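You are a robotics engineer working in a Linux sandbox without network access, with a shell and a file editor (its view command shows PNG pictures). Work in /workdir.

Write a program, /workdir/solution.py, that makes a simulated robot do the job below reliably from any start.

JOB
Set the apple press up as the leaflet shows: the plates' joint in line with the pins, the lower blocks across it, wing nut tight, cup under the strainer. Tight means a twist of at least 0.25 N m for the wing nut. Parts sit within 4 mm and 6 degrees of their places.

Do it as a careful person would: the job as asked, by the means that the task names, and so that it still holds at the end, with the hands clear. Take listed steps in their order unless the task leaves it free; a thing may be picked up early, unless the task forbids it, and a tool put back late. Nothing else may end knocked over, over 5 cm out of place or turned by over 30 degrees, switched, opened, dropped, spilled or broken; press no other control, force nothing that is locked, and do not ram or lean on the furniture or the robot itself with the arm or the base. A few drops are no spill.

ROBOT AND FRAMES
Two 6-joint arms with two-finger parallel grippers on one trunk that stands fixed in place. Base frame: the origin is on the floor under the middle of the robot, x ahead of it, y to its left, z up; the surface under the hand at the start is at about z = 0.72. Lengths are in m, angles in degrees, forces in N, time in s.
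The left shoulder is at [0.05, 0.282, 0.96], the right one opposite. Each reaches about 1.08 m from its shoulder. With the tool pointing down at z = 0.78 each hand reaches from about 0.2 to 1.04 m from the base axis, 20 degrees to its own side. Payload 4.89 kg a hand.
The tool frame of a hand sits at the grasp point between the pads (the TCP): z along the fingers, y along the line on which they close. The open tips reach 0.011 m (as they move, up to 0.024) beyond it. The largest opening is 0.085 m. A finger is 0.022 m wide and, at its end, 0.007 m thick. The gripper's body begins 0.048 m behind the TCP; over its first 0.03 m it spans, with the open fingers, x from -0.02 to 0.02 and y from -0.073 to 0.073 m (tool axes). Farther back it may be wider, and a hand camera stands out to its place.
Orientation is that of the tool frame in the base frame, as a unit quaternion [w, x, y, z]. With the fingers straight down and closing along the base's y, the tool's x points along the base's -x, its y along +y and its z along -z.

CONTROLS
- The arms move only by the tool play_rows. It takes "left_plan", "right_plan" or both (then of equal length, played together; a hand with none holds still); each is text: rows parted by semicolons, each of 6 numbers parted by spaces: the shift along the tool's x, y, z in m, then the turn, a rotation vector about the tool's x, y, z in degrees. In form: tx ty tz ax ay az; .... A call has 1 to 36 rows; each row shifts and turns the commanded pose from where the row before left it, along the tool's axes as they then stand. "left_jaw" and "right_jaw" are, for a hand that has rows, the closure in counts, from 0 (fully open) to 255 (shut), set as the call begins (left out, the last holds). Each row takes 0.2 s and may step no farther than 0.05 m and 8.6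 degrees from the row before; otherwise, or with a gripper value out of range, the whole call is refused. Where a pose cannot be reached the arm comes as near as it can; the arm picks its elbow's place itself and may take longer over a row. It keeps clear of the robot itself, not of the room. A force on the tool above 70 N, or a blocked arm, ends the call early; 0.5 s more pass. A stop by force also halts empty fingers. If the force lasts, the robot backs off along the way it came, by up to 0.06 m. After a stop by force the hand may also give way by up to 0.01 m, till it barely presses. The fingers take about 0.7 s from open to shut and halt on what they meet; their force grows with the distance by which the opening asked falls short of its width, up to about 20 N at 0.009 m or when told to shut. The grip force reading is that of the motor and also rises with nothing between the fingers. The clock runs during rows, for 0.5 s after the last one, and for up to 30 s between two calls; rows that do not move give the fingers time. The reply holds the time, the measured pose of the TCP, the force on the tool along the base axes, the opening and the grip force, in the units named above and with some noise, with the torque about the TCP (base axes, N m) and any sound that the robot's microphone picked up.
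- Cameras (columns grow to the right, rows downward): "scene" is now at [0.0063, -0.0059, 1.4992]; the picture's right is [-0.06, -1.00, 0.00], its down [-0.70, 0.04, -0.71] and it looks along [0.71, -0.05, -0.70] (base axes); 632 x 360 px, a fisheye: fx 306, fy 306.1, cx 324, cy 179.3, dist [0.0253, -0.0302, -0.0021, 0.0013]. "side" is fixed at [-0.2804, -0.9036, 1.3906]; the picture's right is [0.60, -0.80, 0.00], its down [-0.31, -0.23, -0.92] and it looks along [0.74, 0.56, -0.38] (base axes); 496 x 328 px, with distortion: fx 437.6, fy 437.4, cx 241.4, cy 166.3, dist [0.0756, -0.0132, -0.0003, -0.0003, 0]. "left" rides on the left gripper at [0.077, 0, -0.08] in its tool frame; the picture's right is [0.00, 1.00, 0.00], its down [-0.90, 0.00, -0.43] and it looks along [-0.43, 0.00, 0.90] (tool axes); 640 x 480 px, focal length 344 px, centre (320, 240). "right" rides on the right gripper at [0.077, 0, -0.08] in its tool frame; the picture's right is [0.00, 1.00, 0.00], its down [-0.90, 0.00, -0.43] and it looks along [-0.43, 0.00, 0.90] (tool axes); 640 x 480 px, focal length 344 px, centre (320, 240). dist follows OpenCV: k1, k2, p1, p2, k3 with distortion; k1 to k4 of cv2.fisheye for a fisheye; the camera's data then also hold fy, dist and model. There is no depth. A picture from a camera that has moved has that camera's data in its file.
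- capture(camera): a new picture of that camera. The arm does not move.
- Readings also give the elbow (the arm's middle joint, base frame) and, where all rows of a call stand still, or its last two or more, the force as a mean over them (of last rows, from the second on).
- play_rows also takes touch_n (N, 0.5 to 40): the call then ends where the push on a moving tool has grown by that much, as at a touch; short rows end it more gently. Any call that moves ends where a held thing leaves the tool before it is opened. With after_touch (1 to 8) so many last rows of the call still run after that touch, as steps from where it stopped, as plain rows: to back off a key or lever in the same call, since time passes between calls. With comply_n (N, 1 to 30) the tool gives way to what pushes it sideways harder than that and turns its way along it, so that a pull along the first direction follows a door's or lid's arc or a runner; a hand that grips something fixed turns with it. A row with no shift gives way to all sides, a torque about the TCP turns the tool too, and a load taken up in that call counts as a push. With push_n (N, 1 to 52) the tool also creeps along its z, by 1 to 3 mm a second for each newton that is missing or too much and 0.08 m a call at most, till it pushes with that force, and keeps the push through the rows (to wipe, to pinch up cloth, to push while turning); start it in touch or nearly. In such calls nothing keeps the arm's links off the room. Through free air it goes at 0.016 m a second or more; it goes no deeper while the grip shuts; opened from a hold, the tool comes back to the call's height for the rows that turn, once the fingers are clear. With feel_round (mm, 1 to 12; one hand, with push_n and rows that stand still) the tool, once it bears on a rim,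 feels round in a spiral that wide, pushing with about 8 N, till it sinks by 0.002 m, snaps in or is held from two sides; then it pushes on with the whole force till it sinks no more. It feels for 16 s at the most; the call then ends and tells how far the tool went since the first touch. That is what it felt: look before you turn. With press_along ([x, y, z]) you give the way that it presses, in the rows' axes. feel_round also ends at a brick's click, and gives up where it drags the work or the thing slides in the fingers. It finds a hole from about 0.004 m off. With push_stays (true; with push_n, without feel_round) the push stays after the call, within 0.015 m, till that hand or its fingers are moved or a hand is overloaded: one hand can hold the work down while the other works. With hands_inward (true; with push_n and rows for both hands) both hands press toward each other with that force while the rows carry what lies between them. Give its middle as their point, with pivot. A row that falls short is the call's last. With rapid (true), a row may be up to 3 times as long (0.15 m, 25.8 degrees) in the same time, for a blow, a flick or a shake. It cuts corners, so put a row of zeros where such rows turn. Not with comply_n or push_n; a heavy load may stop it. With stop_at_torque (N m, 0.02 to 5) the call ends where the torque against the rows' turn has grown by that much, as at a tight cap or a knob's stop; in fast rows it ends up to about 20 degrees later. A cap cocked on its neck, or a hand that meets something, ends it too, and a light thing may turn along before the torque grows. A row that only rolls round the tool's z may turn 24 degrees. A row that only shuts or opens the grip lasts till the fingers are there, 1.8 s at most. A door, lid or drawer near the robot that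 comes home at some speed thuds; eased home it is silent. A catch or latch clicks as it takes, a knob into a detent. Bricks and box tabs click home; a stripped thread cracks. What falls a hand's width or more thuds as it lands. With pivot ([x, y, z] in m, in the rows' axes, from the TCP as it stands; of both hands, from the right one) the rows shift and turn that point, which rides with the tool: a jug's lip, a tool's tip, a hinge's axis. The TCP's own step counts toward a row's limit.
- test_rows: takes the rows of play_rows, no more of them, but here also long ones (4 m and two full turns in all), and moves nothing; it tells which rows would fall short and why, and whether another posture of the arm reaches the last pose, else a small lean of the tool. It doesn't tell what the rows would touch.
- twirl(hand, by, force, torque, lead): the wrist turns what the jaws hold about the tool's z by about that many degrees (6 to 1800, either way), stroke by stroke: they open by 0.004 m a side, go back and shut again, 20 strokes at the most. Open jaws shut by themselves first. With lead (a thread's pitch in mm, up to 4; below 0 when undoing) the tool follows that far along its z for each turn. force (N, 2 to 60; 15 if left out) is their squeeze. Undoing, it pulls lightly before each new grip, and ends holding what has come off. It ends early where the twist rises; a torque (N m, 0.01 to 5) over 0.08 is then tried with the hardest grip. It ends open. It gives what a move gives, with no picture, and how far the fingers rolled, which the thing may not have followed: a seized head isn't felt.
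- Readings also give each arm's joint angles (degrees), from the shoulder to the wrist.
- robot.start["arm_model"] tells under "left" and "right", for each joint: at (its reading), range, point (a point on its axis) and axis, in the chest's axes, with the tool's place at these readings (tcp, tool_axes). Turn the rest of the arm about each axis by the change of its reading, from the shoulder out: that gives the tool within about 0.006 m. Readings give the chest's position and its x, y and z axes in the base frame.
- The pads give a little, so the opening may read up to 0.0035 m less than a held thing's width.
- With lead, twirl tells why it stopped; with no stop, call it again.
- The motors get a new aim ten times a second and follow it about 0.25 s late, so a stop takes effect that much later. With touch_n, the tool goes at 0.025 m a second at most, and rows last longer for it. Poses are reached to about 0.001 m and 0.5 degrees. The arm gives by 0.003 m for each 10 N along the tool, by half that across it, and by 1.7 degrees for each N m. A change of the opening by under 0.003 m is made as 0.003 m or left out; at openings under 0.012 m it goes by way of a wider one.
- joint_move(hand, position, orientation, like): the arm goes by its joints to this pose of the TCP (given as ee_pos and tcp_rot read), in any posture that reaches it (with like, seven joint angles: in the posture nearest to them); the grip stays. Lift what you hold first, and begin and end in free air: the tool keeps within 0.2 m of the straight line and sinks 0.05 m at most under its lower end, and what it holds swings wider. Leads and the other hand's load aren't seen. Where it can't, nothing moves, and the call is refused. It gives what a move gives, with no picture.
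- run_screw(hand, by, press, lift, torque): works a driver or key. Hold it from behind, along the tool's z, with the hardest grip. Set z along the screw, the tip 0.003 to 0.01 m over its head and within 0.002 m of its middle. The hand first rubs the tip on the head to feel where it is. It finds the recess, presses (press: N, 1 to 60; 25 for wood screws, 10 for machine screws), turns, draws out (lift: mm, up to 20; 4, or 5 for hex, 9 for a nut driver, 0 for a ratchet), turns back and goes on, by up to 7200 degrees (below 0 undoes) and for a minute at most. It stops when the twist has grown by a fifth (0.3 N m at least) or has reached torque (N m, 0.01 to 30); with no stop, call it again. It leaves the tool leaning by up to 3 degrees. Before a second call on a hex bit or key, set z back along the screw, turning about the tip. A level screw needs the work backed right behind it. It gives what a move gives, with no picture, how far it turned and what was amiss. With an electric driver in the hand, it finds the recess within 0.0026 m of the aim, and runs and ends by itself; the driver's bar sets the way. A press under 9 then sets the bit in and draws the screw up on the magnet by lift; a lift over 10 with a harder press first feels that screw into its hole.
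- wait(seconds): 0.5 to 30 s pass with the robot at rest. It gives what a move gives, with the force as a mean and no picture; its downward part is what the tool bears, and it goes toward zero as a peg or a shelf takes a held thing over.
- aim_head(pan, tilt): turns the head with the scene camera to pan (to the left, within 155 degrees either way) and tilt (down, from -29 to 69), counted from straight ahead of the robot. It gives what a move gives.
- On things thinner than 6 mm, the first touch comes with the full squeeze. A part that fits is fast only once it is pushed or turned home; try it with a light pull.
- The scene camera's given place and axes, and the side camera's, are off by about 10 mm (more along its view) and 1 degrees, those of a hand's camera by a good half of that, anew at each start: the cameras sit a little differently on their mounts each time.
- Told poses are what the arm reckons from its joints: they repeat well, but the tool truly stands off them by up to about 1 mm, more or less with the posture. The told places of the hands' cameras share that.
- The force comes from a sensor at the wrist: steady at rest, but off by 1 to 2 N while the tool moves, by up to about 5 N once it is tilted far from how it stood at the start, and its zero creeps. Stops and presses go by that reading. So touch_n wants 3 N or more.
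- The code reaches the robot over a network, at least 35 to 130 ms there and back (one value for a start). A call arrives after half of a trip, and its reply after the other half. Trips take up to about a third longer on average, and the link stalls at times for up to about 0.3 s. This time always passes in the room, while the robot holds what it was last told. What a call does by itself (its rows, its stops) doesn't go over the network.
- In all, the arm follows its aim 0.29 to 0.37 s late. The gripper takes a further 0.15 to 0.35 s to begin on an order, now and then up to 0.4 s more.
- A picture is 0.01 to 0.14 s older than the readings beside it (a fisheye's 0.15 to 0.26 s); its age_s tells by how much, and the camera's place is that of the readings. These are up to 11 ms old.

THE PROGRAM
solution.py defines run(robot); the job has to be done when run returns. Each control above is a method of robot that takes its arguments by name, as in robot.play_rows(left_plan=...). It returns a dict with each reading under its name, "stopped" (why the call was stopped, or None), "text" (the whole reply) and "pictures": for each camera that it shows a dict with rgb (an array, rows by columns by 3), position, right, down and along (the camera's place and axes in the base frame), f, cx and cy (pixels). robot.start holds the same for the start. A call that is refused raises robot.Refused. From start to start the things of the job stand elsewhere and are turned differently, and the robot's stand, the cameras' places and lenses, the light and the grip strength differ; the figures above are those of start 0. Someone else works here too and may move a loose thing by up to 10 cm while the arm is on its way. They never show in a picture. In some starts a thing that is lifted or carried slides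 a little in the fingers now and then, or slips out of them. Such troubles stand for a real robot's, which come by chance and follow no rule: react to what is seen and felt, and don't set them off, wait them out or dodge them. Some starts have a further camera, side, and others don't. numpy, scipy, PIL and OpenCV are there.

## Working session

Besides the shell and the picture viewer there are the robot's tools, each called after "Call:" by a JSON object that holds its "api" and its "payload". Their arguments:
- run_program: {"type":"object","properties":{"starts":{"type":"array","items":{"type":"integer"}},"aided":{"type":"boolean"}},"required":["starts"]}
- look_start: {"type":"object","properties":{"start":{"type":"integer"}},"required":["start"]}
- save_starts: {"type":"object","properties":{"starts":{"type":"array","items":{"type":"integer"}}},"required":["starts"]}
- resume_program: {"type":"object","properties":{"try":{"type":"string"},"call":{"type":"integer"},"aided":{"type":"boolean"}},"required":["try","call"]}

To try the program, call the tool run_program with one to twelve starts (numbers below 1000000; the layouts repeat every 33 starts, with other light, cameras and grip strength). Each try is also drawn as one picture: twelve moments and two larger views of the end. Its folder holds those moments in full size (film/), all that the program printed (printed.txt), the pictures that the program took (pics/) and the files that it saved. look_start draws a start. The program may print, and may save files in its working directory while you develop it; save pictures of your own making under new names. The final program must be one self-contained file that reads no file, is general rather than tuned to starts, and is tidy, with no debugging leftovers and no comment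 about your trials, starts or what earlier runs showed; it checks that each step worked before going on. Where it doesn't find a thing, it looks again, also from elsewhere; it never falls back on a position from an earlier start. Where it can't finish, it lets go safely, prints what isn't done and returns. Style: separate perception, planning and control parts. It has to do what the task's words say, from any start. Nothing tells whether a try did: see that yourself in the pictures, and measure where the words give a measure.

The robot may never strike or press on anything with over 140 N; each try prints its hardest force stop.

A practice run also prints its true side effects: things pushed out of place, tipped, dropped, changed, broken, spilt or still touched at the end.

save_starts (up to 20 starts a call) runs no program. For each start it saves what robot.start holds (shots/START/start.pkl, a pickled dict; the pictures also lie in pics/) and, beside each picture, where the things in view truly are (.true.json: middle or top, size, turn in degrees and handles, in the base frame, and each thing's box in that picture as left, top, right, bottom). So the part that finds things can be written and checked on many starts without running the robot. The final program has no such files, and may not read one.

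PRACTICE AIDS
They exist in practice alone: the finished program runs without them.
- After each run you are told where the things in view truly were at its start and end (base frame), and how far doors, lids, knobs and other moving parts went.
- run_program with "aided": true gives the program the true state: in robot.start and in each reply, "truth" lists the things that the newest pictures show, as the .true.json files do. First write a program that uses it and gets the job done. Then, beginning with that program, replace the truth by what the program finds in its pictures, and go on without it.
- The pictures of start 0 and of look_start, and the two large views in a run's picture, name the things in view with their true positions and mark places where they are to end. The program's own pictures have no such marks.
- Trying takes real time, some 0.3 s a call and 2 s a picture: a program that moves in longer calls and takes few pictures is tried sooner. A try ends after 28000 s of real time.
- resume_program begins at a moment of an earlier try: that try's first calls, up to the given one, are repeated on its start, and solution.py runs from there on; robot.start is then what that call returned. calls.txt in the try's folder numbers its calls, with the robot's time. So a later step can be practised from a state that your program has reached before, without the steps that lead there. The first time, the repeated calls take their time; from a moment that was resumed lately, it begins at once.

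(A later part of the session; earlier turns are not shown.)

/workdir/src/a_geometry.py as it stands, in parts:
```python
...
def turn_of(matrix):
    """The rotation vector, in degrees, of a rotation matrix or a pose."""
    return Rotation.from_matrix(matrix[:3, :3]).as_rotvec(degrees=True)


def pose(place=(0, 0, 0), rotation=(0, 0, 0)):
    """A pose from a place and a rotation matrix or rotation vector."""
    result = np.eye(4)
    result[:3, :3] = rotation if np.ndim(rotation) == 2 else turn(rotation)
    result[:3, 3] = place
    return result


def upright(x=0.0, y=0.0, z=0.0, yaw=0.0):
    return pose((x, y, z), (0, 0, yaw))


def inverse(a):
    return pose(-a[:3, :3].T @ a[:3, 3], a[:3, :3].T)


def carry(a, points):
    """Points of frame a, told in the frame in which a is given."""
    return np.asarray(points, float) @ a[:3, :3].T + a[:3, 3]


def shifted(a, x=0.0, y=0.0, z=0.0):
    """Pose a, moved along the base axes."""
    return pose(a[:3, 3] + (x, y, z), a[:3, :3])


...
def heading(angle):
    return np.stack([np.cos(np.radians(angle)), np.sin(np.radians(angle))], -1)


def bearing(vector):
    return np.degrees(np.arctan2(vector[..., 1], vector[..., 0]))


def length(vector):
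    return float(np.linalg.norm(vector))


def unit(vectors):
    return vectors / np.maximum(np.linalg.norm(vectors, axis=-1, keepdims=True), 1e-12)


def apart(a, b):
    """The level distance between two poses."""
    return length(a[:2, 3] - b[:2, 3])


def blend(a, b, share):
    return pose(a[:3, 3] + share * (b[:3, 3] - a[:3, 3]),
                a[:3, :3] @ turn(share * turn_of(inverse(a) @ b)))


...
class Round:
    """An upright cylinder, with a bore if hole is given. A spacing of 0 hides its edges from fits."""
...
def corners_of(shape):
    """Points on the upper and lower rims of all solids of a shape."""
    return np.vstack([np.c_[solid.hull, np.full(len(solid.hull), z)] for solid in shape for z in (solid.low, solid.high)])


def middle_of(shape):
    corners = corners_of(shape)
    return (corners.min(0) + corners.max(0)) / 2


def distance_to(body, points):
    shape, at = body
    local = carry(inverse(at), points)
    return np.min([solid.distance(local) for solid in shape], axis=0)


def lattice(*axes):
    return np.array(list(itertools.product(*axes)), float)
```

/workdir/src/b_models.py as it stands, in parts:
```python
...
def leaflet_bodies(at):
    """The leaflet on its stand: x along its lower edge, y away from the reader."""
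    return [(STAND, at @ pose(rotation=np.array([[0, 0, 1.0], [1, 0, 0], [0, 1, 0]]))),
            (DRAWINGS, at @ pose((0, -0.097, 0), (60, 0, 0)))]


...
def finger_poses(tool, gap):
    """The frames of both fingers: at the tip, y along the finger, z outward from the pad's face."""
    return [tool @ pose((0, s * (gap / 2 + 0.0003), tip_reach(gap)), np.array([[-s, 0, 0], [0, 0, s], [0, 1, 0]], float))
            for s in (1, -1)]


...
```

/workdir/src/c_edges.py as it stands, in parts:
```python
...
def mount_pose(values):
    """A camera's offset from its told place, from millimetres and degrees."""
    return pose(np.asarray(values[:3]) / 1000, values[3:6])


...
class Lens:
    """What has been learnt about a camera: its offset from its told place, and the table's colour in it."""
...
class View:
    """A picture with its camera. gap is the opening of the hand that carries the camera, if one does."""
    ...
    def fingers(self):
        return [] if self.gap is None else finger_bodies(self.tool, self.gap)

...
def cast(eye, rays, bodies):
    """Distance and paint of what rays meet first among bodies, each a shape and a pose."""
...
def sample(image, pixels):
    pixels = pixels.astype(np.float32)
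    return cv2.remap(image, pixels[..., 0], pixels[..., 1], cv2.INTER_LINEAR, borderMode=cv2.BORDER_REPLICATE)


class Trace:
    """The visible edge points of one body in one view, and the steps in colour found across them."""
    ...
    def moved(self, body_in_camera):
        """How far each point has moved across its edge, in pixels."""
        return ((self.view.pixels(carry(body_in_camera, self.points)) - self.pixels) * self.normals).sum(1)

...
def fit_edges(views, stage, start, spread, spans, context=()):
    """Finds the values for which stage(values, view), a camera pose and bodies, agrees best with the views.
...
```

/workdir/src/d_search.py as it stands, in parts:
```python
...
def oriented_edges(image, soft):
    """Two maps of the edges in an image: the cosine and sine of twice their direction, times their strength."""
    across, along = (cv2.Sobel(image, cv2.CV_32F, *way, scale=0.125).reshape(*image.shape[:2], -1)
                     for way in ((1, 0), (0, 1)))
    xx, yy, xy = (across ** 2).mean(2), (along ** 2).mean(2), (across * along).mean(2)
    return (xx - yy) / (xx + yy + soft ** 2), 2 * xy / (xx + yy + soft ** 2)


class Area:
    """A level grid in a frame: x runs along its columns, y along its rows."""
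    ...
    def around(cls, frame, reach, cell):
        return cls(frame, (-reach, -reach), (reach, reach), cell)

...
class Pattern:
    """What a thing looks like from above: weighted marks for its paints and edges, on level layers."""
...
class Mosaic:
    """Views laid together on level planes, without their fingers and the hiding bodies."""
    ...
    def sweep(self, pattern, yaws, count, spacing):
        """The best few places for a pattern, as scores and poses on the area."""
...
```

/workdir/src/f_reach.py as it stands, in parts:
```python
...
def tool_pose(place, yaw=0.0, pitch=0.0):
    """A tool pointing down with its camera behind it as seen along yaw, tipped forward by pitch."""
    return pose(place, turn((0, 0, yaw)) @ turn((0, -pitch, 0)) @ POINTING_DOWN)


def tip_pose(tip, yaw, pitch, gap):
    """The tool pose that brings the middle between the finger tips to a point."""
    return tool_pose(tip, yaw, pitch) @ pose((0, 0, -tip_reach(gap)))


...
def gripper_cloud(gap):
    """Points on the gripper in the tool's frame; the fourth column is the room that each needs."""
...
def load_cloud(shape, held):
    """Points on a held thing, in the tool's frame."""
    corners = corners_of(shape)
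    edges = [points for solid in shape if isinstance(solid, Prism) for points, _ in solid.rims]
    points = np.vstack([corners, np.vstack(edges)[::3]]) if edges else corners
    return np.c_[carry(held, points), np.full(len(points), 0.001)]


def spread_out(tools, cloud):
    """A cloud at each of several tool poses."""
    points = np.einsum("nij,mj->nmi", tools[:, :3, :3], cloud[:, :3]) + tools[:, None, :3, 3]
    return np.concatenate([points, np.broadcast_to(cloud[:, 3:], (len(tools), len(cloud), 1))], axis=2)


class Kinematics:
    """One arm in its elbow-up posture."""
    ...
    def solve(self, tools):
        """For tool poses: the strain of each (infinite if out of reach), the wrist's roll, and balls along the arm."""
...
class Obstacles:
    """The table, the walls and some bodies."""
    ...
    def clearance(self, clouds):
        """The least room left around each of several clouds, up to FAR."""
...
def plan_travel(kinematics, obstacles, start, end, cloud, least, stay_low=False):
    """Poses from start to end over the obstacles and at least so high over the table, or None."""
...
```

```bash
cd /workdir; cat > src/e_scene.py <<'EOF'
# =============================================================================
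# Perception: what is where
# =============================================================================

TABLE_HEIGHT = 0.72
WORK_LOW, WORK_HIGH = np.array([-0.57, -0.35]), np.array([0.67, 0.42])  # the table top, in the press's frame
BULK = [Round("red", 0.106, 0.085, 0.102, spacing=0), Round("oak", 0.08, 0.102, 0.166, spacing=0)]
RESTS = {  # how each thing can rest on a level surface, and the turn after which it looks the same; the usual way first
    **{kind: [(np.eye(4), PERIODS.get(kind, 0))] for kind in COUNTS},
    "pin": [(pose((0, 0, 0.004)), 0), (pose((-0.035, 0, 0.003), (0, 85, 0)), 360)],
}


def nudged(at, values, centre):
    """A pose, shifted by millimetres and turned about a point by degrees."""
    return pose(centre + np.asarray(values[:3]) / 1000, values[3:6]) @ pose(-centre) @ at


@cache
def pattern_of(kind, rest=0):
    if kind == "press":
        return Pattern([(PRESS, np.eye(4))], ["red", "oak"], 0.26, 0.006, 0.03, edge_share=0)
    if kind == "leaflet":
        return Pattern(leaflet_bodies(np.eye(4)), ["print"], 0.27, 0.008, 0.015, edge_share=0, surround=1.05)
    return Pattern([(SHAPES[kind], RESTS[kind][rest][0])], [SHAPES[kind][0].paint], 0.09, 0.002, 0.008)


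def find_press(views, near=None):
    """The score and rough pose of the press: anywhere before the robot, or near a pose."""
    if near is None:
        area, yaws = Area(upright(z=TABLE_HEIGHT), (0, -1.1), (1.4, 1.1), 0.006), np.arange(0, 360, 10)
    else:
        area, yaws = Area.around(near, 0.3, 0.006), np.arange(-10, 11, 2)
    return Mosaic(views, area).sweep(pattern_of("press"), yaws, 1, 0.1)[0]


def find_leaflet(views, press):
    """The score and pose of the leaflet, which stands behind the press."""
    mosaic = Mosaic(views, Area(press, (-0.7, -0.1), (0.8, 0.6), 0.008), [(PRESS, press)])
    return mosaic.sweep(pattern_of("leaflet"), np.arange(-40, 41, 3), 1, 0.1)[0]


def best_shift(view, bodies, context, shifts):
    """Of some shifts of bodies along the camera's axes, the one that lays their outlines best on the picture's edges."""
    image, camera = view.image, view.camera
    traces = [Trace(view, image, camera, body, [*bodies, *context], 1) for body in bodies]
    points = np.vstack([carry(inverse(camera) @ at, trace.points) for trace, (_, at) in zip(traces, bodies)])
    angles = 2 * np.radians(bearing(np.vstack([trace.normals for trace in traces])))
    edges = cv2.GaussianBlur(np.dstack(oriented_edges(image, 0.02)), (0, 0), 1.3)
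    scores = [(sample(edges, view.pixels(points + some[:, None])) * np.c_[np.cos(angles), np.sin(angles)]).sum((1, 2))
              for some in np.array_split(shifts, len(shifts) // 4000 + 1)]
    return shifts[np.concatenate(scores).argmax()]


def pads_of(view):
    return [(PAD, at) for at in finger_poses(view.tool, view.gap)]


def calibrate_by_pads(view):
    """Finds the place of a hand's camera on its mount from its own finger pads."""
    toward = unit(carry(inverse(CAMERA_IN_TOOL), (0, 0, 0)))
    steps = lattice(np.arange(-0.013, 0.0131, 0.0007), np.arange(-0.013, 0.0131, 0.0007), np.arange(-0.027, 0.027, 0.0015))
    view.lens.mount = np.eye(4)
    shift = best_shift(view, pads_of(view), view.fingers(), steps @ np.array([(1, 0, 0), (0, 1, 0), toward]))
    fit = fit_edges([view], lambda values, view: (view.told @ mount_pose(values), pads_of(view)),
                    [*(-1000 * shift), 0, 0, 0], [2, 2, 2, 0.4, 0.4, 0.4], [5, 3, 2])
    view.lens.mount = mount_pose(fit.values)
    return fit


def calibrate_by_press(views, press):
    """Fits the mount of a hand's camera together with the press. Returns the pose of the press and the fit."""
    lens = views[0].lens

    def placed(values):
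        return nudged(press, [*values[6:9], 0, 0, values[9]], press[:3, 3])

    def stage(values, view):
        return view.told @ mount_pose(values), [(PRESS, placed(values)), *pads_of(view)]

    start = [*(1000 * lens.mount[:3, 3]), *turn_of(lens.mount), 0, 0, 0, 0]
    fit = fit_edges(views, stage, start, [1.5, 1.5, 1.5, 0.6, 0.6, 0.6, 8, 8, 3, 3], [14, 8, 4, 2.5])
    lens.mount = mount_pose(fit.values)
    return placed(fit.values), fit


def colour_match(view, body, context):
    """How well a body's colours agree with a view, and how large a share of the body the view shows."""
    shape, at = body
    corners = view.pixels(carry(inverse(view.camera) @ at, corners_of(shape)))
    low, high = corners.min(0), corners.max(0)
    pixels = lattice(*np.linspace(low, high, 28).T)
    eye, rays = view.camera[:3, 3], view.rays(pixels, view.camera)
    depth, paint = cast(eye, rays, [body])
    shown = (depth < cast(eye, rays, [*context, *view.fingers()])[0]) & ((pixels > 0) & (pixels < view.size - 1)).all(1)
    main = shown & (paint == PAINT_NAMES.index(shape[0].paint))
    if main.sum() < 4:
        return 0.0, 0.0
    share = main.sum() / (paint == PAINT_NAMES.index(shape[0].paint)).sum()
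    return float(cue(shape[0].paint, sample(view.image, pixels[main][None])).mean()), float(share)


@dataclass
class Sighting:
    at: np.ndarray
    support: float
    colour: float

    @property
    def score(self):
        return self.support * self.colour ** 0.5


def views_of(views, body, context, count=3):
    """The nearest few views that show a good part of a body."""
    middle = carry(body[1], middle_of(body[0]))
    ahead = [view for view in views if unit(carry(inverse(view.camera), middle))[2] > 0.6]
    ahead.sort(key=lambda view: length(view.camera[:3, 3] - middle))
    return list(itertools.islice((view for view in ahead if colour_match(view, body, context)[1] > 0.4), count))


def sight(views, kind, at, context, spread, spans, frame=np.eye(4), centre=None):
    """Fits a thing near a pose. spread is in millimetres and degrees, along the axes of a frame."""
    shape, local = SHAPES[kind], inverse(frame) @ at
    centre = carry(local, middle_of(shape) if centre is None else centre)
    fit = fit_edges(views, lambda values, view: (view.camera, [(shape, frame @ nudged(local, values, centre))]),
                    np.zeros(6), spread, spans, context)
    at = frame @ nudged(local, fit.values, centre)
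    colours, shares = np.array([colour_match(view, (shape, at), context) for view in views]).T
    return Sighting(at, fit.support if fit.points >= 12 else 0.0, float(colours @ shares / max(shares.sum(), 1e-6)))


def overlap(a, b):
    """Whether two bodies take up the same room."""
    def inner_points(shape, at):
        return carry(at, 0.7 * corners_of(shape[:1]) + 0.3 * middle_of(shape[:1]))
    return min(distance_to(a, inner_points(*b)).min(), distance_to(b, inner_points(*a)).min()) < -0.0005


@dataclass(eq=False)
class Part:
    kind: str
    at: np.ndarray = None  # None while its place is not known, or a hand holds it
    last: np.ndarray = None  # the point at which it was last known to be
    seat: object = None

    @property
    def body(self):
        return SHAPES[self.kind], self.at

    def lose(self, place=None):
        self.last, self.at, self.seat = self.at[:3, 3] if place is None else place, None, None


class Scene:
    """What is known of the press, the leaflet and the parts."""

    ON_TABLE = (6, 6, 0.4, 0.2, 0.2, 8)
    GOOD = 0.33

    def __init__(self, press):
        self.press, self.leaflet = press, None
        self.parts = [Part(kind) for kind, count in COUNTS.items() for _ in range(count)]

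    def fixtures(self):
        return [(PRESS, self.press), *([] if self.leaflet is None else leaflet_bodies(self.leaflet)[:1])]

    def bodies(self, but=None):
        return self.fixtures() + [part.body for part in self.parts if part.at is not None and part is not but]

    def loose(self, kind=None):
        return [part for part in self.parts if part.at is not None and part.seat is None and kind in (None, part.kind)]

    def missing(self, kind=None):
        return [part for part in self.parts if part.at is None and kind in (None, part.kind)]

    def confirm(self, part, views):
        """Refits a loose part in the views that show it; if it is no longer there, it counts as missing."""
        context = self.bodies(part)
        views = views_of(views, part.body, context)
        if views:
            seen = sight(views, part.kind, part.at, context, self.ON_TABLE, [10, 5, 2.5])
            if seen.score > self.GOOD:
                part.at = seen.at
            else:
                part.lose()
        return bool(views) and part.at is not None

    def detect(self, views, area):
        """Searches an area for the missing parts."""
        mosaic = Mosaic(views, area, self.fixtures())
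        for kind, rest in [(kind, rest) for rest in (0, 1) for kind in COUNTS if rest < len(RESTS[kind])]:
            if self.missing(kind):
                lying, period = RESTS[kind][rest]
                yaws = np.arange(0, max(period, 1), 12)
                seeds = mosaic.sweep(pattern_of(kind, rest), yaws, COUNTS[kind] + 4, 0.02)
                self.adopt(kind, [at @ lying for score, at in seeds if score > 0.15], views, self.ON_TABLE)

    def adopt(self, kind, seeds, views, spread):
        """Takes the seeds that fit best for the missing parts of a kind."""
        def taken(at):
            return any(overlap((SHAPES[kind], at), part.body) for part in self.parts
                       if part.at is not None and {kind, part.kind} != {"pin", "holder"})

        context, sightings = self.bodies(), []
        for at in seeds:
            showing = [] if taken(at) else views_of(views, (SHAPES[kind], at), context)
            if showing:
                sightings.append(sight(showing, kind, at, context, spread, [7, 4, 2.5]))
        for seen in sorted(sightings, key=lambda seen: -seen.score):
            if seen.score > self.GOOD and self.missing(kind) and not taken(seen.at):
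                self.missing(kind)[0].at = seen.at


EOF
cat > src/g_plans.py <<'EOF'
# =============================================================================
# Planning: seats, holds, carries and views
# =============================================================================

WIDTHS = {"pin": 0.015, "plate": 0.014, "block": 0.022, "disc": 0.038, "washer": 0.034, "nut": 0.032,
          "strainer": 0.043, "cup": 0.055}
OPENING, RELEASE = 0.013, 0.007  # how much wider than a thing the jaws are to take it, and to let it go
HOVER, LIFT = 0.07, 0.04
THREAD_START, THREAD_STROKE, NUT_HOME, CRANK_RADIUS = 0.2425, 70, 0.230, 0.033


@dataclass(eq=False)
class Seat:
    """Where a part is to go. Each way is a list of offsets that lead to it, all in the press's frame."""
    name: str
    kind: str
    at: np.ndarray
    ways: list
    period: float = 0  # the turn after which the part sits just as well; 0 for any
    slack: float = 0  # the part is let go so far above the seat
    stroke: float = 0  # the part is then turned so far clockwise


def from_outside(angle, out, rise):
    return [[(*(out * heading(angle)), rise + 0.012), (0, 0, rise)]]


def over_screw(z):
    return [[(0, 0, SCREW_TOP + 0.018 - z), (0, 0, SCREW_TOP + 0.004 - z)]]


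def on_table(kind, at):
    return Seat("a free spot", kind, at, [[(0, 0, HOVER), (0, 0, 0.012)]], 360 if kind in PERIODS else 0)


STEPS = [  # in the leaflet's order
    [Seat(f"the pin {side} the spout", "pin", upright(x, 0, 0.105), [[(0, 0, 0.076), (0, 0, 0.056)]], slack=0.004)
     for side, x in (("by", LUG_OFFSET), ("opposite", -LUG_OFFSET))],
    [Seat(f"the {side} half plate", "plate", upright(0, 0, 0.145, yaw), from_outside(yaw + 90, 0.03, 0.03), 360)
     for side, yaw in (("rear", 0), ("front", 180))],
    [Seat(f"the {side} lower block", "block", upright(*(0.033 * heading(a)), 0.159, 90), from_outside(a, 0.025, 0.024), 180)
     for side, a in (("right", 0), ("left", 180))],
    [Seat(f"the {side} upper block", "block", upright(*(0.033 * heading(a)), 0.181, 0), from_outside(a, 0.025, 0.012), 180)
     for side, a in (("rear", 90), ("front", 270))],
    [Seat("the pressure disc", "disc", upright(z=0.203), over_screw(0.203))],
    [Seat("the washer", "washer", upright(z=0.221), over_screw(0.221))],
    [Seat("the wing nut", "nut", upright(z=THREAD_START), over_screw(THREAD_START), stroke=THREAD_STROKE)],
    [Seat("the strainer", "strainer", upright(RING_OFFSET, 0, 0.0685), from_outside(0, 0.025, 0.034))],
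    [Seat("the cup", "cup", upright(RING_OFFSET, 0, 0.010),
          [[(*(0.085 * heading(a)), 0.03), (*(0.07 * heading(a)), 0.004), (0, 0, 0.004)] for a in (-75, -50, -25, 0, 25, 50)])],
]


@dataclass
class Hold:
    tool: np.ndarray  # in the part's frame
    contact: np.ndarray
    cost: float


@cache
def holds_of(kind):
    """The ways to hold a kind of part; those that follow from its symmetry are left out."""
    def hold(x, y, lowest, yaw, pitch, lead=0.007, cost=0.0):
        ahead = np.array([x, y]) + lead * np.clip(pitch / 25, -1, 1) * heading(yaw)
        tip = (*ahead, lowest + 0.011 * abs(np.sin(np.radians(pitch))))
        return Hold(tip_pose(tip, yaw, pitch, WIDTHS[kind]), np.array([x, y, lowest + 0.005]),
                    cost + (pitch / (32 if pitch > 0 else 22)) ** 2)

    pitches = (-25, -12, 0, 10, 20, 30, 40, 48)
    if kind == "pin":
        standing = [hold(0, 0, z, 0, pitch, 0.005, cost) for z, cost in ((0.054, 0), (0.0575, 0.3)) for pitch in pitches]
        return standing + [Hold(tip_pose((x, 0, z), 0, pitch, WIDTHS[kind]), np.array([0, 0, 0.058]), (pitch / 32) ** 2)
                           for x, z, pitch in ((-0.002, 0.052, 42), (-0.001, 0.0525, 52), (0.0005, 0.054, 62))]
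    if kind == "plate":
        return [hold(0, KNOB_OFFSET, 0.016, yaw, pitch, 0.005) for yaw in range(0, 360, 15) for pitch in pitches]
    if kind == "block":
        return [hold(x, 0, 0.008, 0, pitch, 0, 0.4 * (x / 0.03) ** 2) for x in np.arange(-0.033, 0.034, 0.0055)
                for pitch in pitches if abs(x - 0.008 * np.tan(np.radians(pitch))) < 0.0345]
    if kind == "cup":
        return [hold(0, 0, z, 0, pitch, 0.009, -0.5 * (pitch / 32) ** 2) for z in (0.016, 0.025) for pitch in (*pitches[2:], 56)]
    lowest = {"disc": 0.0078, "washer": 0.0018, "nut": 0.005, "strainer": 0.0138}[kind]
    return [hold(0, 0, lowest, 0, pitch) for pitch in pitches]


def variants(at, period):
    """The poses that are as good as one, for a thing that is the same after a turn about its own axis."""
    return np.array([at @ upright(yaw=yaw) for yaw in np.arange(0, 360, period or 15)])


def stations(seat, press, goal, way):
    """The poses that a part takes along a way to its goal, in the base frame."""
    return [shifted(goal, *(press[:3, :3] @ offset)) for offset in [*way, (0, 0, seat.slack)]]


@dataclass
class Carry:
    """How an arm takes a part to a seat. source and goal are poses of the part."""
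    arm: object
    part: Part
    hold: Hold
    source: np.ndarray
    seat: Seat
    goal: np.ndarray
    way: list
    cost: float


class Planner:
    """Chooses among arms, holds and ways by what the scene leaves free."""

    def __init__(self, scene, arms):
        self.scene, self.arms = scene, arms

    def obstacles(self, arm, but=None):
        parked = [(PARKED_HAND, upright(*other.home[:3, 3])) for other in self.arms if other is not arm]
        return Obstacles(self.scene.press, self.scene.bodies(but) + parked)

    def headroom(self, but=None):
        """How high over the table a hand travels, since the loose things may have been moved."""
        floor = self.scene.press[2, 3]
        tops = [carry(part.at, corners_of(SHAPES[part.kind]))[:, 2].max() - floor
                for part in self.scene.loose() if part is not but]
        return min(max([0.035, *tops]), 0.07) + 0.012

    def travel(self, arm, start, end, gap, part=None, held=None):
        cloud = gripper_cloud(gap)
        if part is None:
            return plan_travel(arm.kinematics, self.obstacles(arm), start, end, np.vstack([cloud, gripper_cloud(arm.gap)]), 0.075)
        cloud = np.vstack([cloud, load_cloud(SHAPES[part.kind], held)])
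        return plan_travel(arm.kinematics, self.obstacles(arm, part), start, end, cloud, self.headroom(part), stay_low=True)

    @staticmethod
    def costs(arm, tools, gap, obstacles):
        """The cost of each of many sequences of tool poses: strain and lack of room. Without obstacles, strain alone."""
        flat = tools.reshape(-1, 4, 4)
        strain, roll, balls = arm.kinematics.solve(flat)
        costs = strain.reshape(tools.shape[:-2]).max(-1)
        costs[np.ptp(roll.reshape(tools.shape[:-2]), axis=-1) > 150] = np.inf
        if obstacles is not None:
            count, cloud = tools.shape[-3], gripper_cloud(gap)
            reached = np.flatnonzero(np.isfinite(costs))
            for some in np.array_split(reached, len(reached) // 60 + 1) if len(reached) else []:
                rows = (some[:, None] * count + np.arange(count)).ravel()
                clouds = np.concatenate([spread_out(flat[rows], cloud), balls[rows]], axis=1)
                room = obstacles.clearance(clouds).reshape(-1, count).min(1)
                costs.flat[some] += np.where(room > 0, 1.5 * (1 - room / obstacles.FAR) ** 2, np.inf)
        return costs

    def pick_costs(self, arm, kind, sources, obstacles):
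        """Costs by source and hold."""
        grasps = sources[:, None] @ np.array([hold.tool for hold in holds_of(kind)])
        tools = np.array([pose((0, 0, z)) for z in (0, 0.025, HOVER)]) @ grasps[:, :, None]
        steep = np.where(grasps[..., 2, 2] < -0.55, 0, np.inf)
        return self.costs(arm, tools, WIDTHS[kind] + OPENING, obstacles) + steep

    def place_options(self, arm, seat, tools, obstacles):
        """For each of some tool poses in the part's frame, the least cost at a seat; with its goal and way."""
        options = [(goal, way) for goal in variants(arm.press @ seat.at, seat.period) for way in seat.ways]
        strokes = [upright(yaw=-share * seat.stroke) for share in (0.5, 1) if seat.stroke]
        paths = np.array([stations(seat, arm.press, goal, way) + [goal @ stroke for stroke in strokes] for goal, way in options])
        costs = self.costs(arm, paths[:, None] @ tools[:, None], WIDTHS[seat.kind] + RELEASE, obstacles)
        if len(seat.ways) > 1:
            outward = np.array([unit(arm.press[:2, :2] @ way[0][:2]) for _, way in options])
            behind = (paths[:, None, -1] @ tools)[..., :2, 0]
            costs[np.einsum("ohk,ok->oh", unit(behind), outward) < 0.97] = np.inf
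        return [(costs[best, k], *options[best]) for k, best in enumerate(costs.argmin(0))]

    def direct(self, parts, seats):
        """The carries that take one of some parts of a kind straight to one of some seats, the best first."""
        kind, found = parts[0].kind, []
        holds = holds_of(kind)
        for arm in self.arms:
            tools, obstacles = np.array([hold.tool for hold in holds]), self.obstacles(arm, parts[0] if len(parts) == 1 else None)
            places = [self.place_options(arm, seat, tools, obstacles) for seat in seats]
            for part in parts:
                sources = variants(part.at, PERIODS.get(kind, 0))
                picks = self.pick_costs(arm, kind, sources, self.obstacles(arm, part))
                picks += 0.1 * np.linalg.norm((sources[:, None] @ tools)[..., :3, :3] - arm.aim[:3, :3], axis=(2, 3))
                for seat, options in zip(seats, places):
                    for k, (cost, goal, way) in enumerate(options):
                        cost += picks[:, k].min() + holds[k].cost + 0.3 * apart(arm.aim, part.at)
                        if np.isfinite(cost):
                            found.append(Carry(arm, part, holds[k], sources[picks[:, k].argmin()], seat, goal, way, cost))
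        return sorted(found, key=lambda option: option.cost)

    def passable(self, option):
        """Whether there is a path to the part, and with it to the start of its way."""
        arm, grasp, width = option.arm, option.source @ option.hold.tool, WIDTHS[option.part.kind]
        entry = stations(option.seat, arm.press, option.goal, option.way)[0] @ option.hold.tool
        return (self.travel(arm, shifted(grasp, z=LIFT), entry, width, option.part, inverse(option.hold.tool)) is not None
                and self.travel(arm, arm.aim, shifted(grasp, z=HOVER), width + OPENING) is not None)

    def free_spots(self, near, but=None):
        """Places on the table with room all round, in the press's frame; those that suit some points best first."""
        press = self.scene.press
        spots = lattice(np.arange(-0.44, 0.5, 0.03), np.arange(-0.27, 0.2, 0.03), [0.008])
        points = carry(press, spots)
        room = np.min([distance_to(body, points) for body in self.scene.bodies(but)], axis=0)
        room = np.minimum(room, np.linalg.norm(spots[:, :2], axis=1) - 0.12)
        costs = sum(np.abs(np.linalg.norm(points[:, :2] - base[:2], axis=1) - 0.66) for base in near)
        costs = costs + 0.3 * np.linalg.norm(spots[:, :2], axis=1) + 3 * np.maximum(0.11 - room, 0)
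        chosen = []
        for k in np.argsort(costs):
            if room[k] > 0.075 and all(length(spots[k] - other) > 0.07 for other in chosen):
                chosen.append(spots[k])
        return [upright(x, y) for x, y, _ in chosen[:5]]

    def staged(self, part, seats):
        """The carries that take a part to a free spot from which it can go on to a seat, the best first."""
        kind, found = part.kind, []
        holds, period = holds_of(kind), PERIODS.get(kind, 0)
        tools, own = np.array([hold.tool for hold in holds]), np.array([hold.cost for hold in holds])
        sources = variants(part.at, period)
        picks = {arm: self.pick_costs(arm, kind, sources, self.obstacles(arm, part)) for arm in self.arms}
        places = {arm: np.min([[cost for cost, _, _ in self.place_options(arm, seat, tools, self.obstacles(arm, part))]
                               for seat in seats], axis=0) for arm in self.arms}
        for first, second in itertools.product(self.arms, repeat=2):
            if np.isinf(picks[first].min()) or np.isinf(places[second].min()):
                continue
            for spot in self.free_spots([first.kinematics.base, second.kinematics.base], part):
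                goals = variants(self.scene.press @ spot, 0)
                there = self.pick_costs(first, kind, goals, None) + picks[first].min(0) + own
                onward = (self.pick_costs(second, kind, goals, None) + places[second] + own).min(1)
                onward = np.tile(onward.reshape(-1, period // 15 or 1).min(0), 360 // (period or 15))
                total = there + onward[:, None] + 0.5 * length(spot[:2, 3])
                for turned, k in zip(*np.unravel_index(np.argsort(total, axis=None)[:6], total.shape)):
                    seat = on_table(kind, inverse(first.press) @ goals[turned])
                    cost, goal, way = self.place_options(first, seat, tools[k:k + 1], self.obstacles(first, part))[0]
                    source = sources[picks[first][:, k].argmin()]
                    if np.isfinite(total[turned, k] + cost):
                        found.append(Carry(first, part, holds[k], source, seat, goal, way, total[turned, k] + cost + 2.0))
        return sorted(found, key=lambda option: option.cost)

    def next_carry(self, parts, seats):
        """The best way to bring one of some parts to one of some seats, or nearer to it; None if there is none."""
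        best = next(filter(self.passable, self.direct(parts, seats)[:25]), None)
        if (best is None or best.cost > 4.0) and parts[0].kind != "pin":
            options = sorted((option for part in parts for option in self.staged(part, seats)), key=lambda option: option.cost)
            return next(filter(self.passable, [option for option in options if best is None or option.cost < best.cost][:25]), best)
        return best

    def reseat(self, arm, part, held, seats):
        """The goal, way and seat that suit a part best as it now lies in the hand; None if none can be reached."""
        options = [(*self.place_options(arm, seat, inverse(held)[None], self.obstacles(arm, part))[0], seat) for seat in seats]
        cost, *best = min(options, key=lambda option: option[0])
        return best if np.isfinite(cost) else None

    def crank(self, arm, nut):
        """The yaw and pitch with which shut fingers can best go round the screw; None if they cannot."""
        centre, out = arm.press[:2, 3], bearing(arm.press[:2, 3] - arm.kinematics.base[:2])
        options = lattice(out + np.array([-30, 0, 30]), (0, 10, 18, 26))
        tips = [(*(centre + CRANK_RADIUS * heading(a)), arm.press[2, 3] + z)
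                for a in range(0, 360, 60) for z in (NUT_HOME + 0.018, THREAD_START + 0.042)]
        tools = np.array([[tip_pose(tip, yaw, pitch, 0) for tip in tips] for yaw, pitch in options])
        costs = self.costs(arm, tools, 0, self.obstacles(arm, nut)) + (options[:, 1] / 25) ** 2
        return options[costs.argmin()] if np.isfinite(costs.min()) else None


PARKED_HAND = [Round("unknown", 0.1, -0.03, 0.4, spacing=0)]


def home_pose(arm, toward):
    """Where an arm waits: drawn in, high, and turned aside from a direction."""
    angle = toward - 40 * arm.kinematics.sense
    place = arm.kinematics.base[:2] + 0.33 * heading(angle)
    return tool_pose((*place, TABLE_HEIGHT + 0.39), angle + 22 * -arm.kinematics.sense)


class Lookout:
    """Chooses the poses from which an arm's camera looks over the table."""

    def __init__(self, arm, scene):
        self.scene, base, press = scene, arm.kinematics.base, scene.press
        places = carry(press, lattice(np.arange(-0.5, 0.6, 0.07), np.arange(-0.42, 0.3, 0.07), (0.32, 0.39)))
        places = places[np.abs(np.linalg.norm(places[:, :2] - base[:2], axis=1) - 0.66) < 0.3]
        tools = np.array([tool_pose(place, bearing(place - base) + yaw, pitch)
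                          for place in places for yaw in (-90, -45, 0, 45, 90) for pitch in (-20, 0, 18)])
        others = [(PARKED_HAND, upright(*other.home[:3, 3])) for other in arm.link.arms if other is not arm]
        costs = Planner.costs(arm, tools[:, None], 0.085, None)
        tools = tools[costs < 1.5]
        clouds = np.concatenate([spread_out(tools, gripper_cloud(0.085)[::7]), arm.kinematics.solve(tools)[2]], axis=1)
        self.tools = tools[Obstacles(press, others).clearance(clouds) >= Obstacles.FAR]
        self.cameras = self.tools @ CAMERA_IN_TOOL
        self.used = []

    def quality(self, cameras, points, hiding=None):
        """How well each camera shows each point, from 0 to 1."""
        offsets = points - cameras[:, None, :3, 3]
        x, y, z = np.einsum("nji,npj->inp", cameras[:, :3, :3], offsets)
        framed = (np.abs(x) < 0.82 * z) & (np.abs(y) < 0.6 * z) & ((y < 0.12 * z) | (np.abs(x) < 0.24 * z))
        reach = np.linalg.norm(offsets, axis=2)
        quality = framed * np.clip((-offsets[..., 2] / reach - 0.5) / 0.28, 0, 1) * np.clip((0.85 - reach) / 0.3, 0, 1)
        for row, camera, rays, ends in zip(quality, cameras, offsets, reach) if hiding else []:
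            row *= cast(camera[:3, 3], unit(rays), hiding)[0] > ends
        return quality

    def best(self, points, wanted, hiding):
        """The gain, the tool pose and the qualities of the view that adds most to what is wanted of some points."""
        novelty = np.ones(len(self.tools))
        for tool in self.used:
            difference = (np.linalg.norm(self.tools[:, :3, 3] - tool[:3, 3], axis=1) / 0.25
                          + np.linalg.norm(self.tools[:, :3, :3] - tool[:3, :3], axis=(1, 2)) / 2)
            novelty = np.minimum(novelty, np.clip(difference, 0, 1))
        some = np.flatnonzero(wanted > 0.05)
        some = some[::len(some) // 150 + 1]

        def gains(indices, hiding):
            quality = self.quality(self.cameras[indices], points[some], hiding)
            return np.minimum(quality, wanted[some]).sum(1) * novelty[indices] / max(len(some), 1)

        indices = np.argsort(-gains(np.arange(len(self.tools)), None))[:400:2]
        exact = gains(indices, hiding)
        best = indices[exact.argmax()]
        return exact.max(), self.tools[best], self.quality(self.cameras[best:best + 1], points, hiding)[0]


EOF
cat > src/h_control.py <<'EOF'
# =============================================================================
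# Control: the arms
# =============================================================================

WIDEST = 0.085


class Mishap(Exception):
    """Something did not go as planned; the step may be tried again."""


class Slipped(Mishap):
    """The held part has left the fingers."""


class Link:
    """The robot with its latest readings."""

    def __init__(self, robot):
        self.robot, self.reading = robot, robot.start
        self.arms = [Arm(self, hand) for hand in ("left", "right")]
        self.head = Lens()

    def call(self, name, **arguments):
        try:
            self.reading = getattr(self.robot, name)(**arguments)
        except self.robot.Refused as refusal:
            raise Mishap(f"{name} was refused: {refusal}") from refusal
        return self.reading["stopped"]

    def rest(self, seconds=0.5):
        self.call("wait", seconds=seconds)

    def picture(self, camera):
        return self.robot.capture(camera=camera)["pictures"][camera]

    def overview(self):
        return View(self.picture("scene"), self.head)


def row_between(a, b):
    step = inverse(a) @ b
    return " ".join(f"{value:.5f}" for value in (*step[:3, 3], *turn_of(step)))


class Arm:
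    """One arm with its gripper and camera."""

    def __init__(self, link, hand):
        self.link, self.hand, self.lens = link, hand, Lens()
        self.kinematics = Kinematics(link.reading["arm_model"][hand], link.reading["chest position"])
        self.aim = self.tool  # the commanded pose
        self.home = self.press = None  # where it waits; the pose of the press as this arm reckons it
        self.holding = 0.0  # the width of what is in the fingers

    def read(self, name):
        return np.array(self.link.reading[f"{self.hand}_{name}"])

    @property
    def tool(self):
        return pose(self.read("ee_pos"), Rotation.from_quat(np.roll(self.read("tcp_rot"), -1)).as_matrix())

    @property
    def gap(self):
        return float(self.read("finger_gap"))

    def play(self, poses, gap=None, **options):
        """Plays one row to each pose. Returns whether a touch ended it."""
        if gap is not None:
            options[f"{self.hand}_jaw"] = int(np.clip(round((WIDEST - gap) / 0.000333), 0, 255))
        for first in range(0, len(poses), 36):
            some = poses[first:first + 36]
            options[f"{self.hand}_plan"] = "; ".join(map(row_between, [self.aim, *some], some))
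            stopped = self.link.call("play_rows", **options)
            self.aim = self.tool if stopped or "push_n" in options else some[-1]
            if self.holding and (self.gap < self.holding - 0.007 or "left the tool" in (stopped or "")):
                self.holding = 0.0
                raise Slipped("the part has slipped out of the fingers")
            if stopped and "touch_n" not in options and "push_n" not in options:
                raise Mishap(stopped)
            if stopped:
                return True
        return False

    def rows_through(self, poses, step):
        rows = []
        for a, b in zip([self.aim, *poses], poses):
            count = int(max(length(b[:3, 3] - a[:3, 3]) / step, length(turn_of(inverse(a) @ b)) / 8)) + 1
            rows += [blend(a, b, (k + 1) / count) for k in range(count)]
        return rows

    def move(self, poses, gap=None, step=0.04):
        """Moves through free air, and makes sure that it has arrived."""
        self.play(self.rows_through(poses, step), gap)
        for tolerance in (0.002, 0.004):
            if length(self.tool[:3, 3] - poses[-1][:3, 3]) < tolerance and length(turn_of(inverse(self.tool) @ poses[-1])) < 2:
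                return
            self.correct(poses[-1])
        raise Mishap(f"the {self.hand} arm fell short")

    def correct(self, target):
        """Lets the arm settle, then takes out what it stands off a pose."""
        self.link.rest()
        self.aim = self.tool
        self.play(self.rows_through([target], 0.02))

    def feel(self, poses, force=5.0, step=0.004):
        """Moves slowly till the end or a touch. Returns whether it touched."""
        return self.play(self.rows_through(poses, step), touch_n=force)

    def set_gap(self, gap):
        self.holding = 0.0
        for _ in range(3):
            self.play([self.aim] * 2, gap)
            if self.gap > gap - 0.002 and self.gap < gap + 0.003:
                return

    def grip(self, width):
        """Shuts the jaws. Returns whether something of that width is in them."""
        for _ in range(3):
            self.play([self.aim] * 3, 0.0)
            if self.read("grip_force") > 10:
                break
        self.holding = width if abs(self.gap - width) < 0.004 else 0.0
        return bool(self.holding)

    def look(self):
        self.link.rest()
        return View(self.link.picture(self.hand), self.lens, self.gap)


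EOF
python -c "
import sys; sys.path.insert(0,'/workdir')
from dev import *
for k in WIDTHS: print(k,len(holds_of(k)))
"
```

```text
pin 19
plate 192
block 97
disc 8
washer 8
nut 8
strainer 8
cup 14
```

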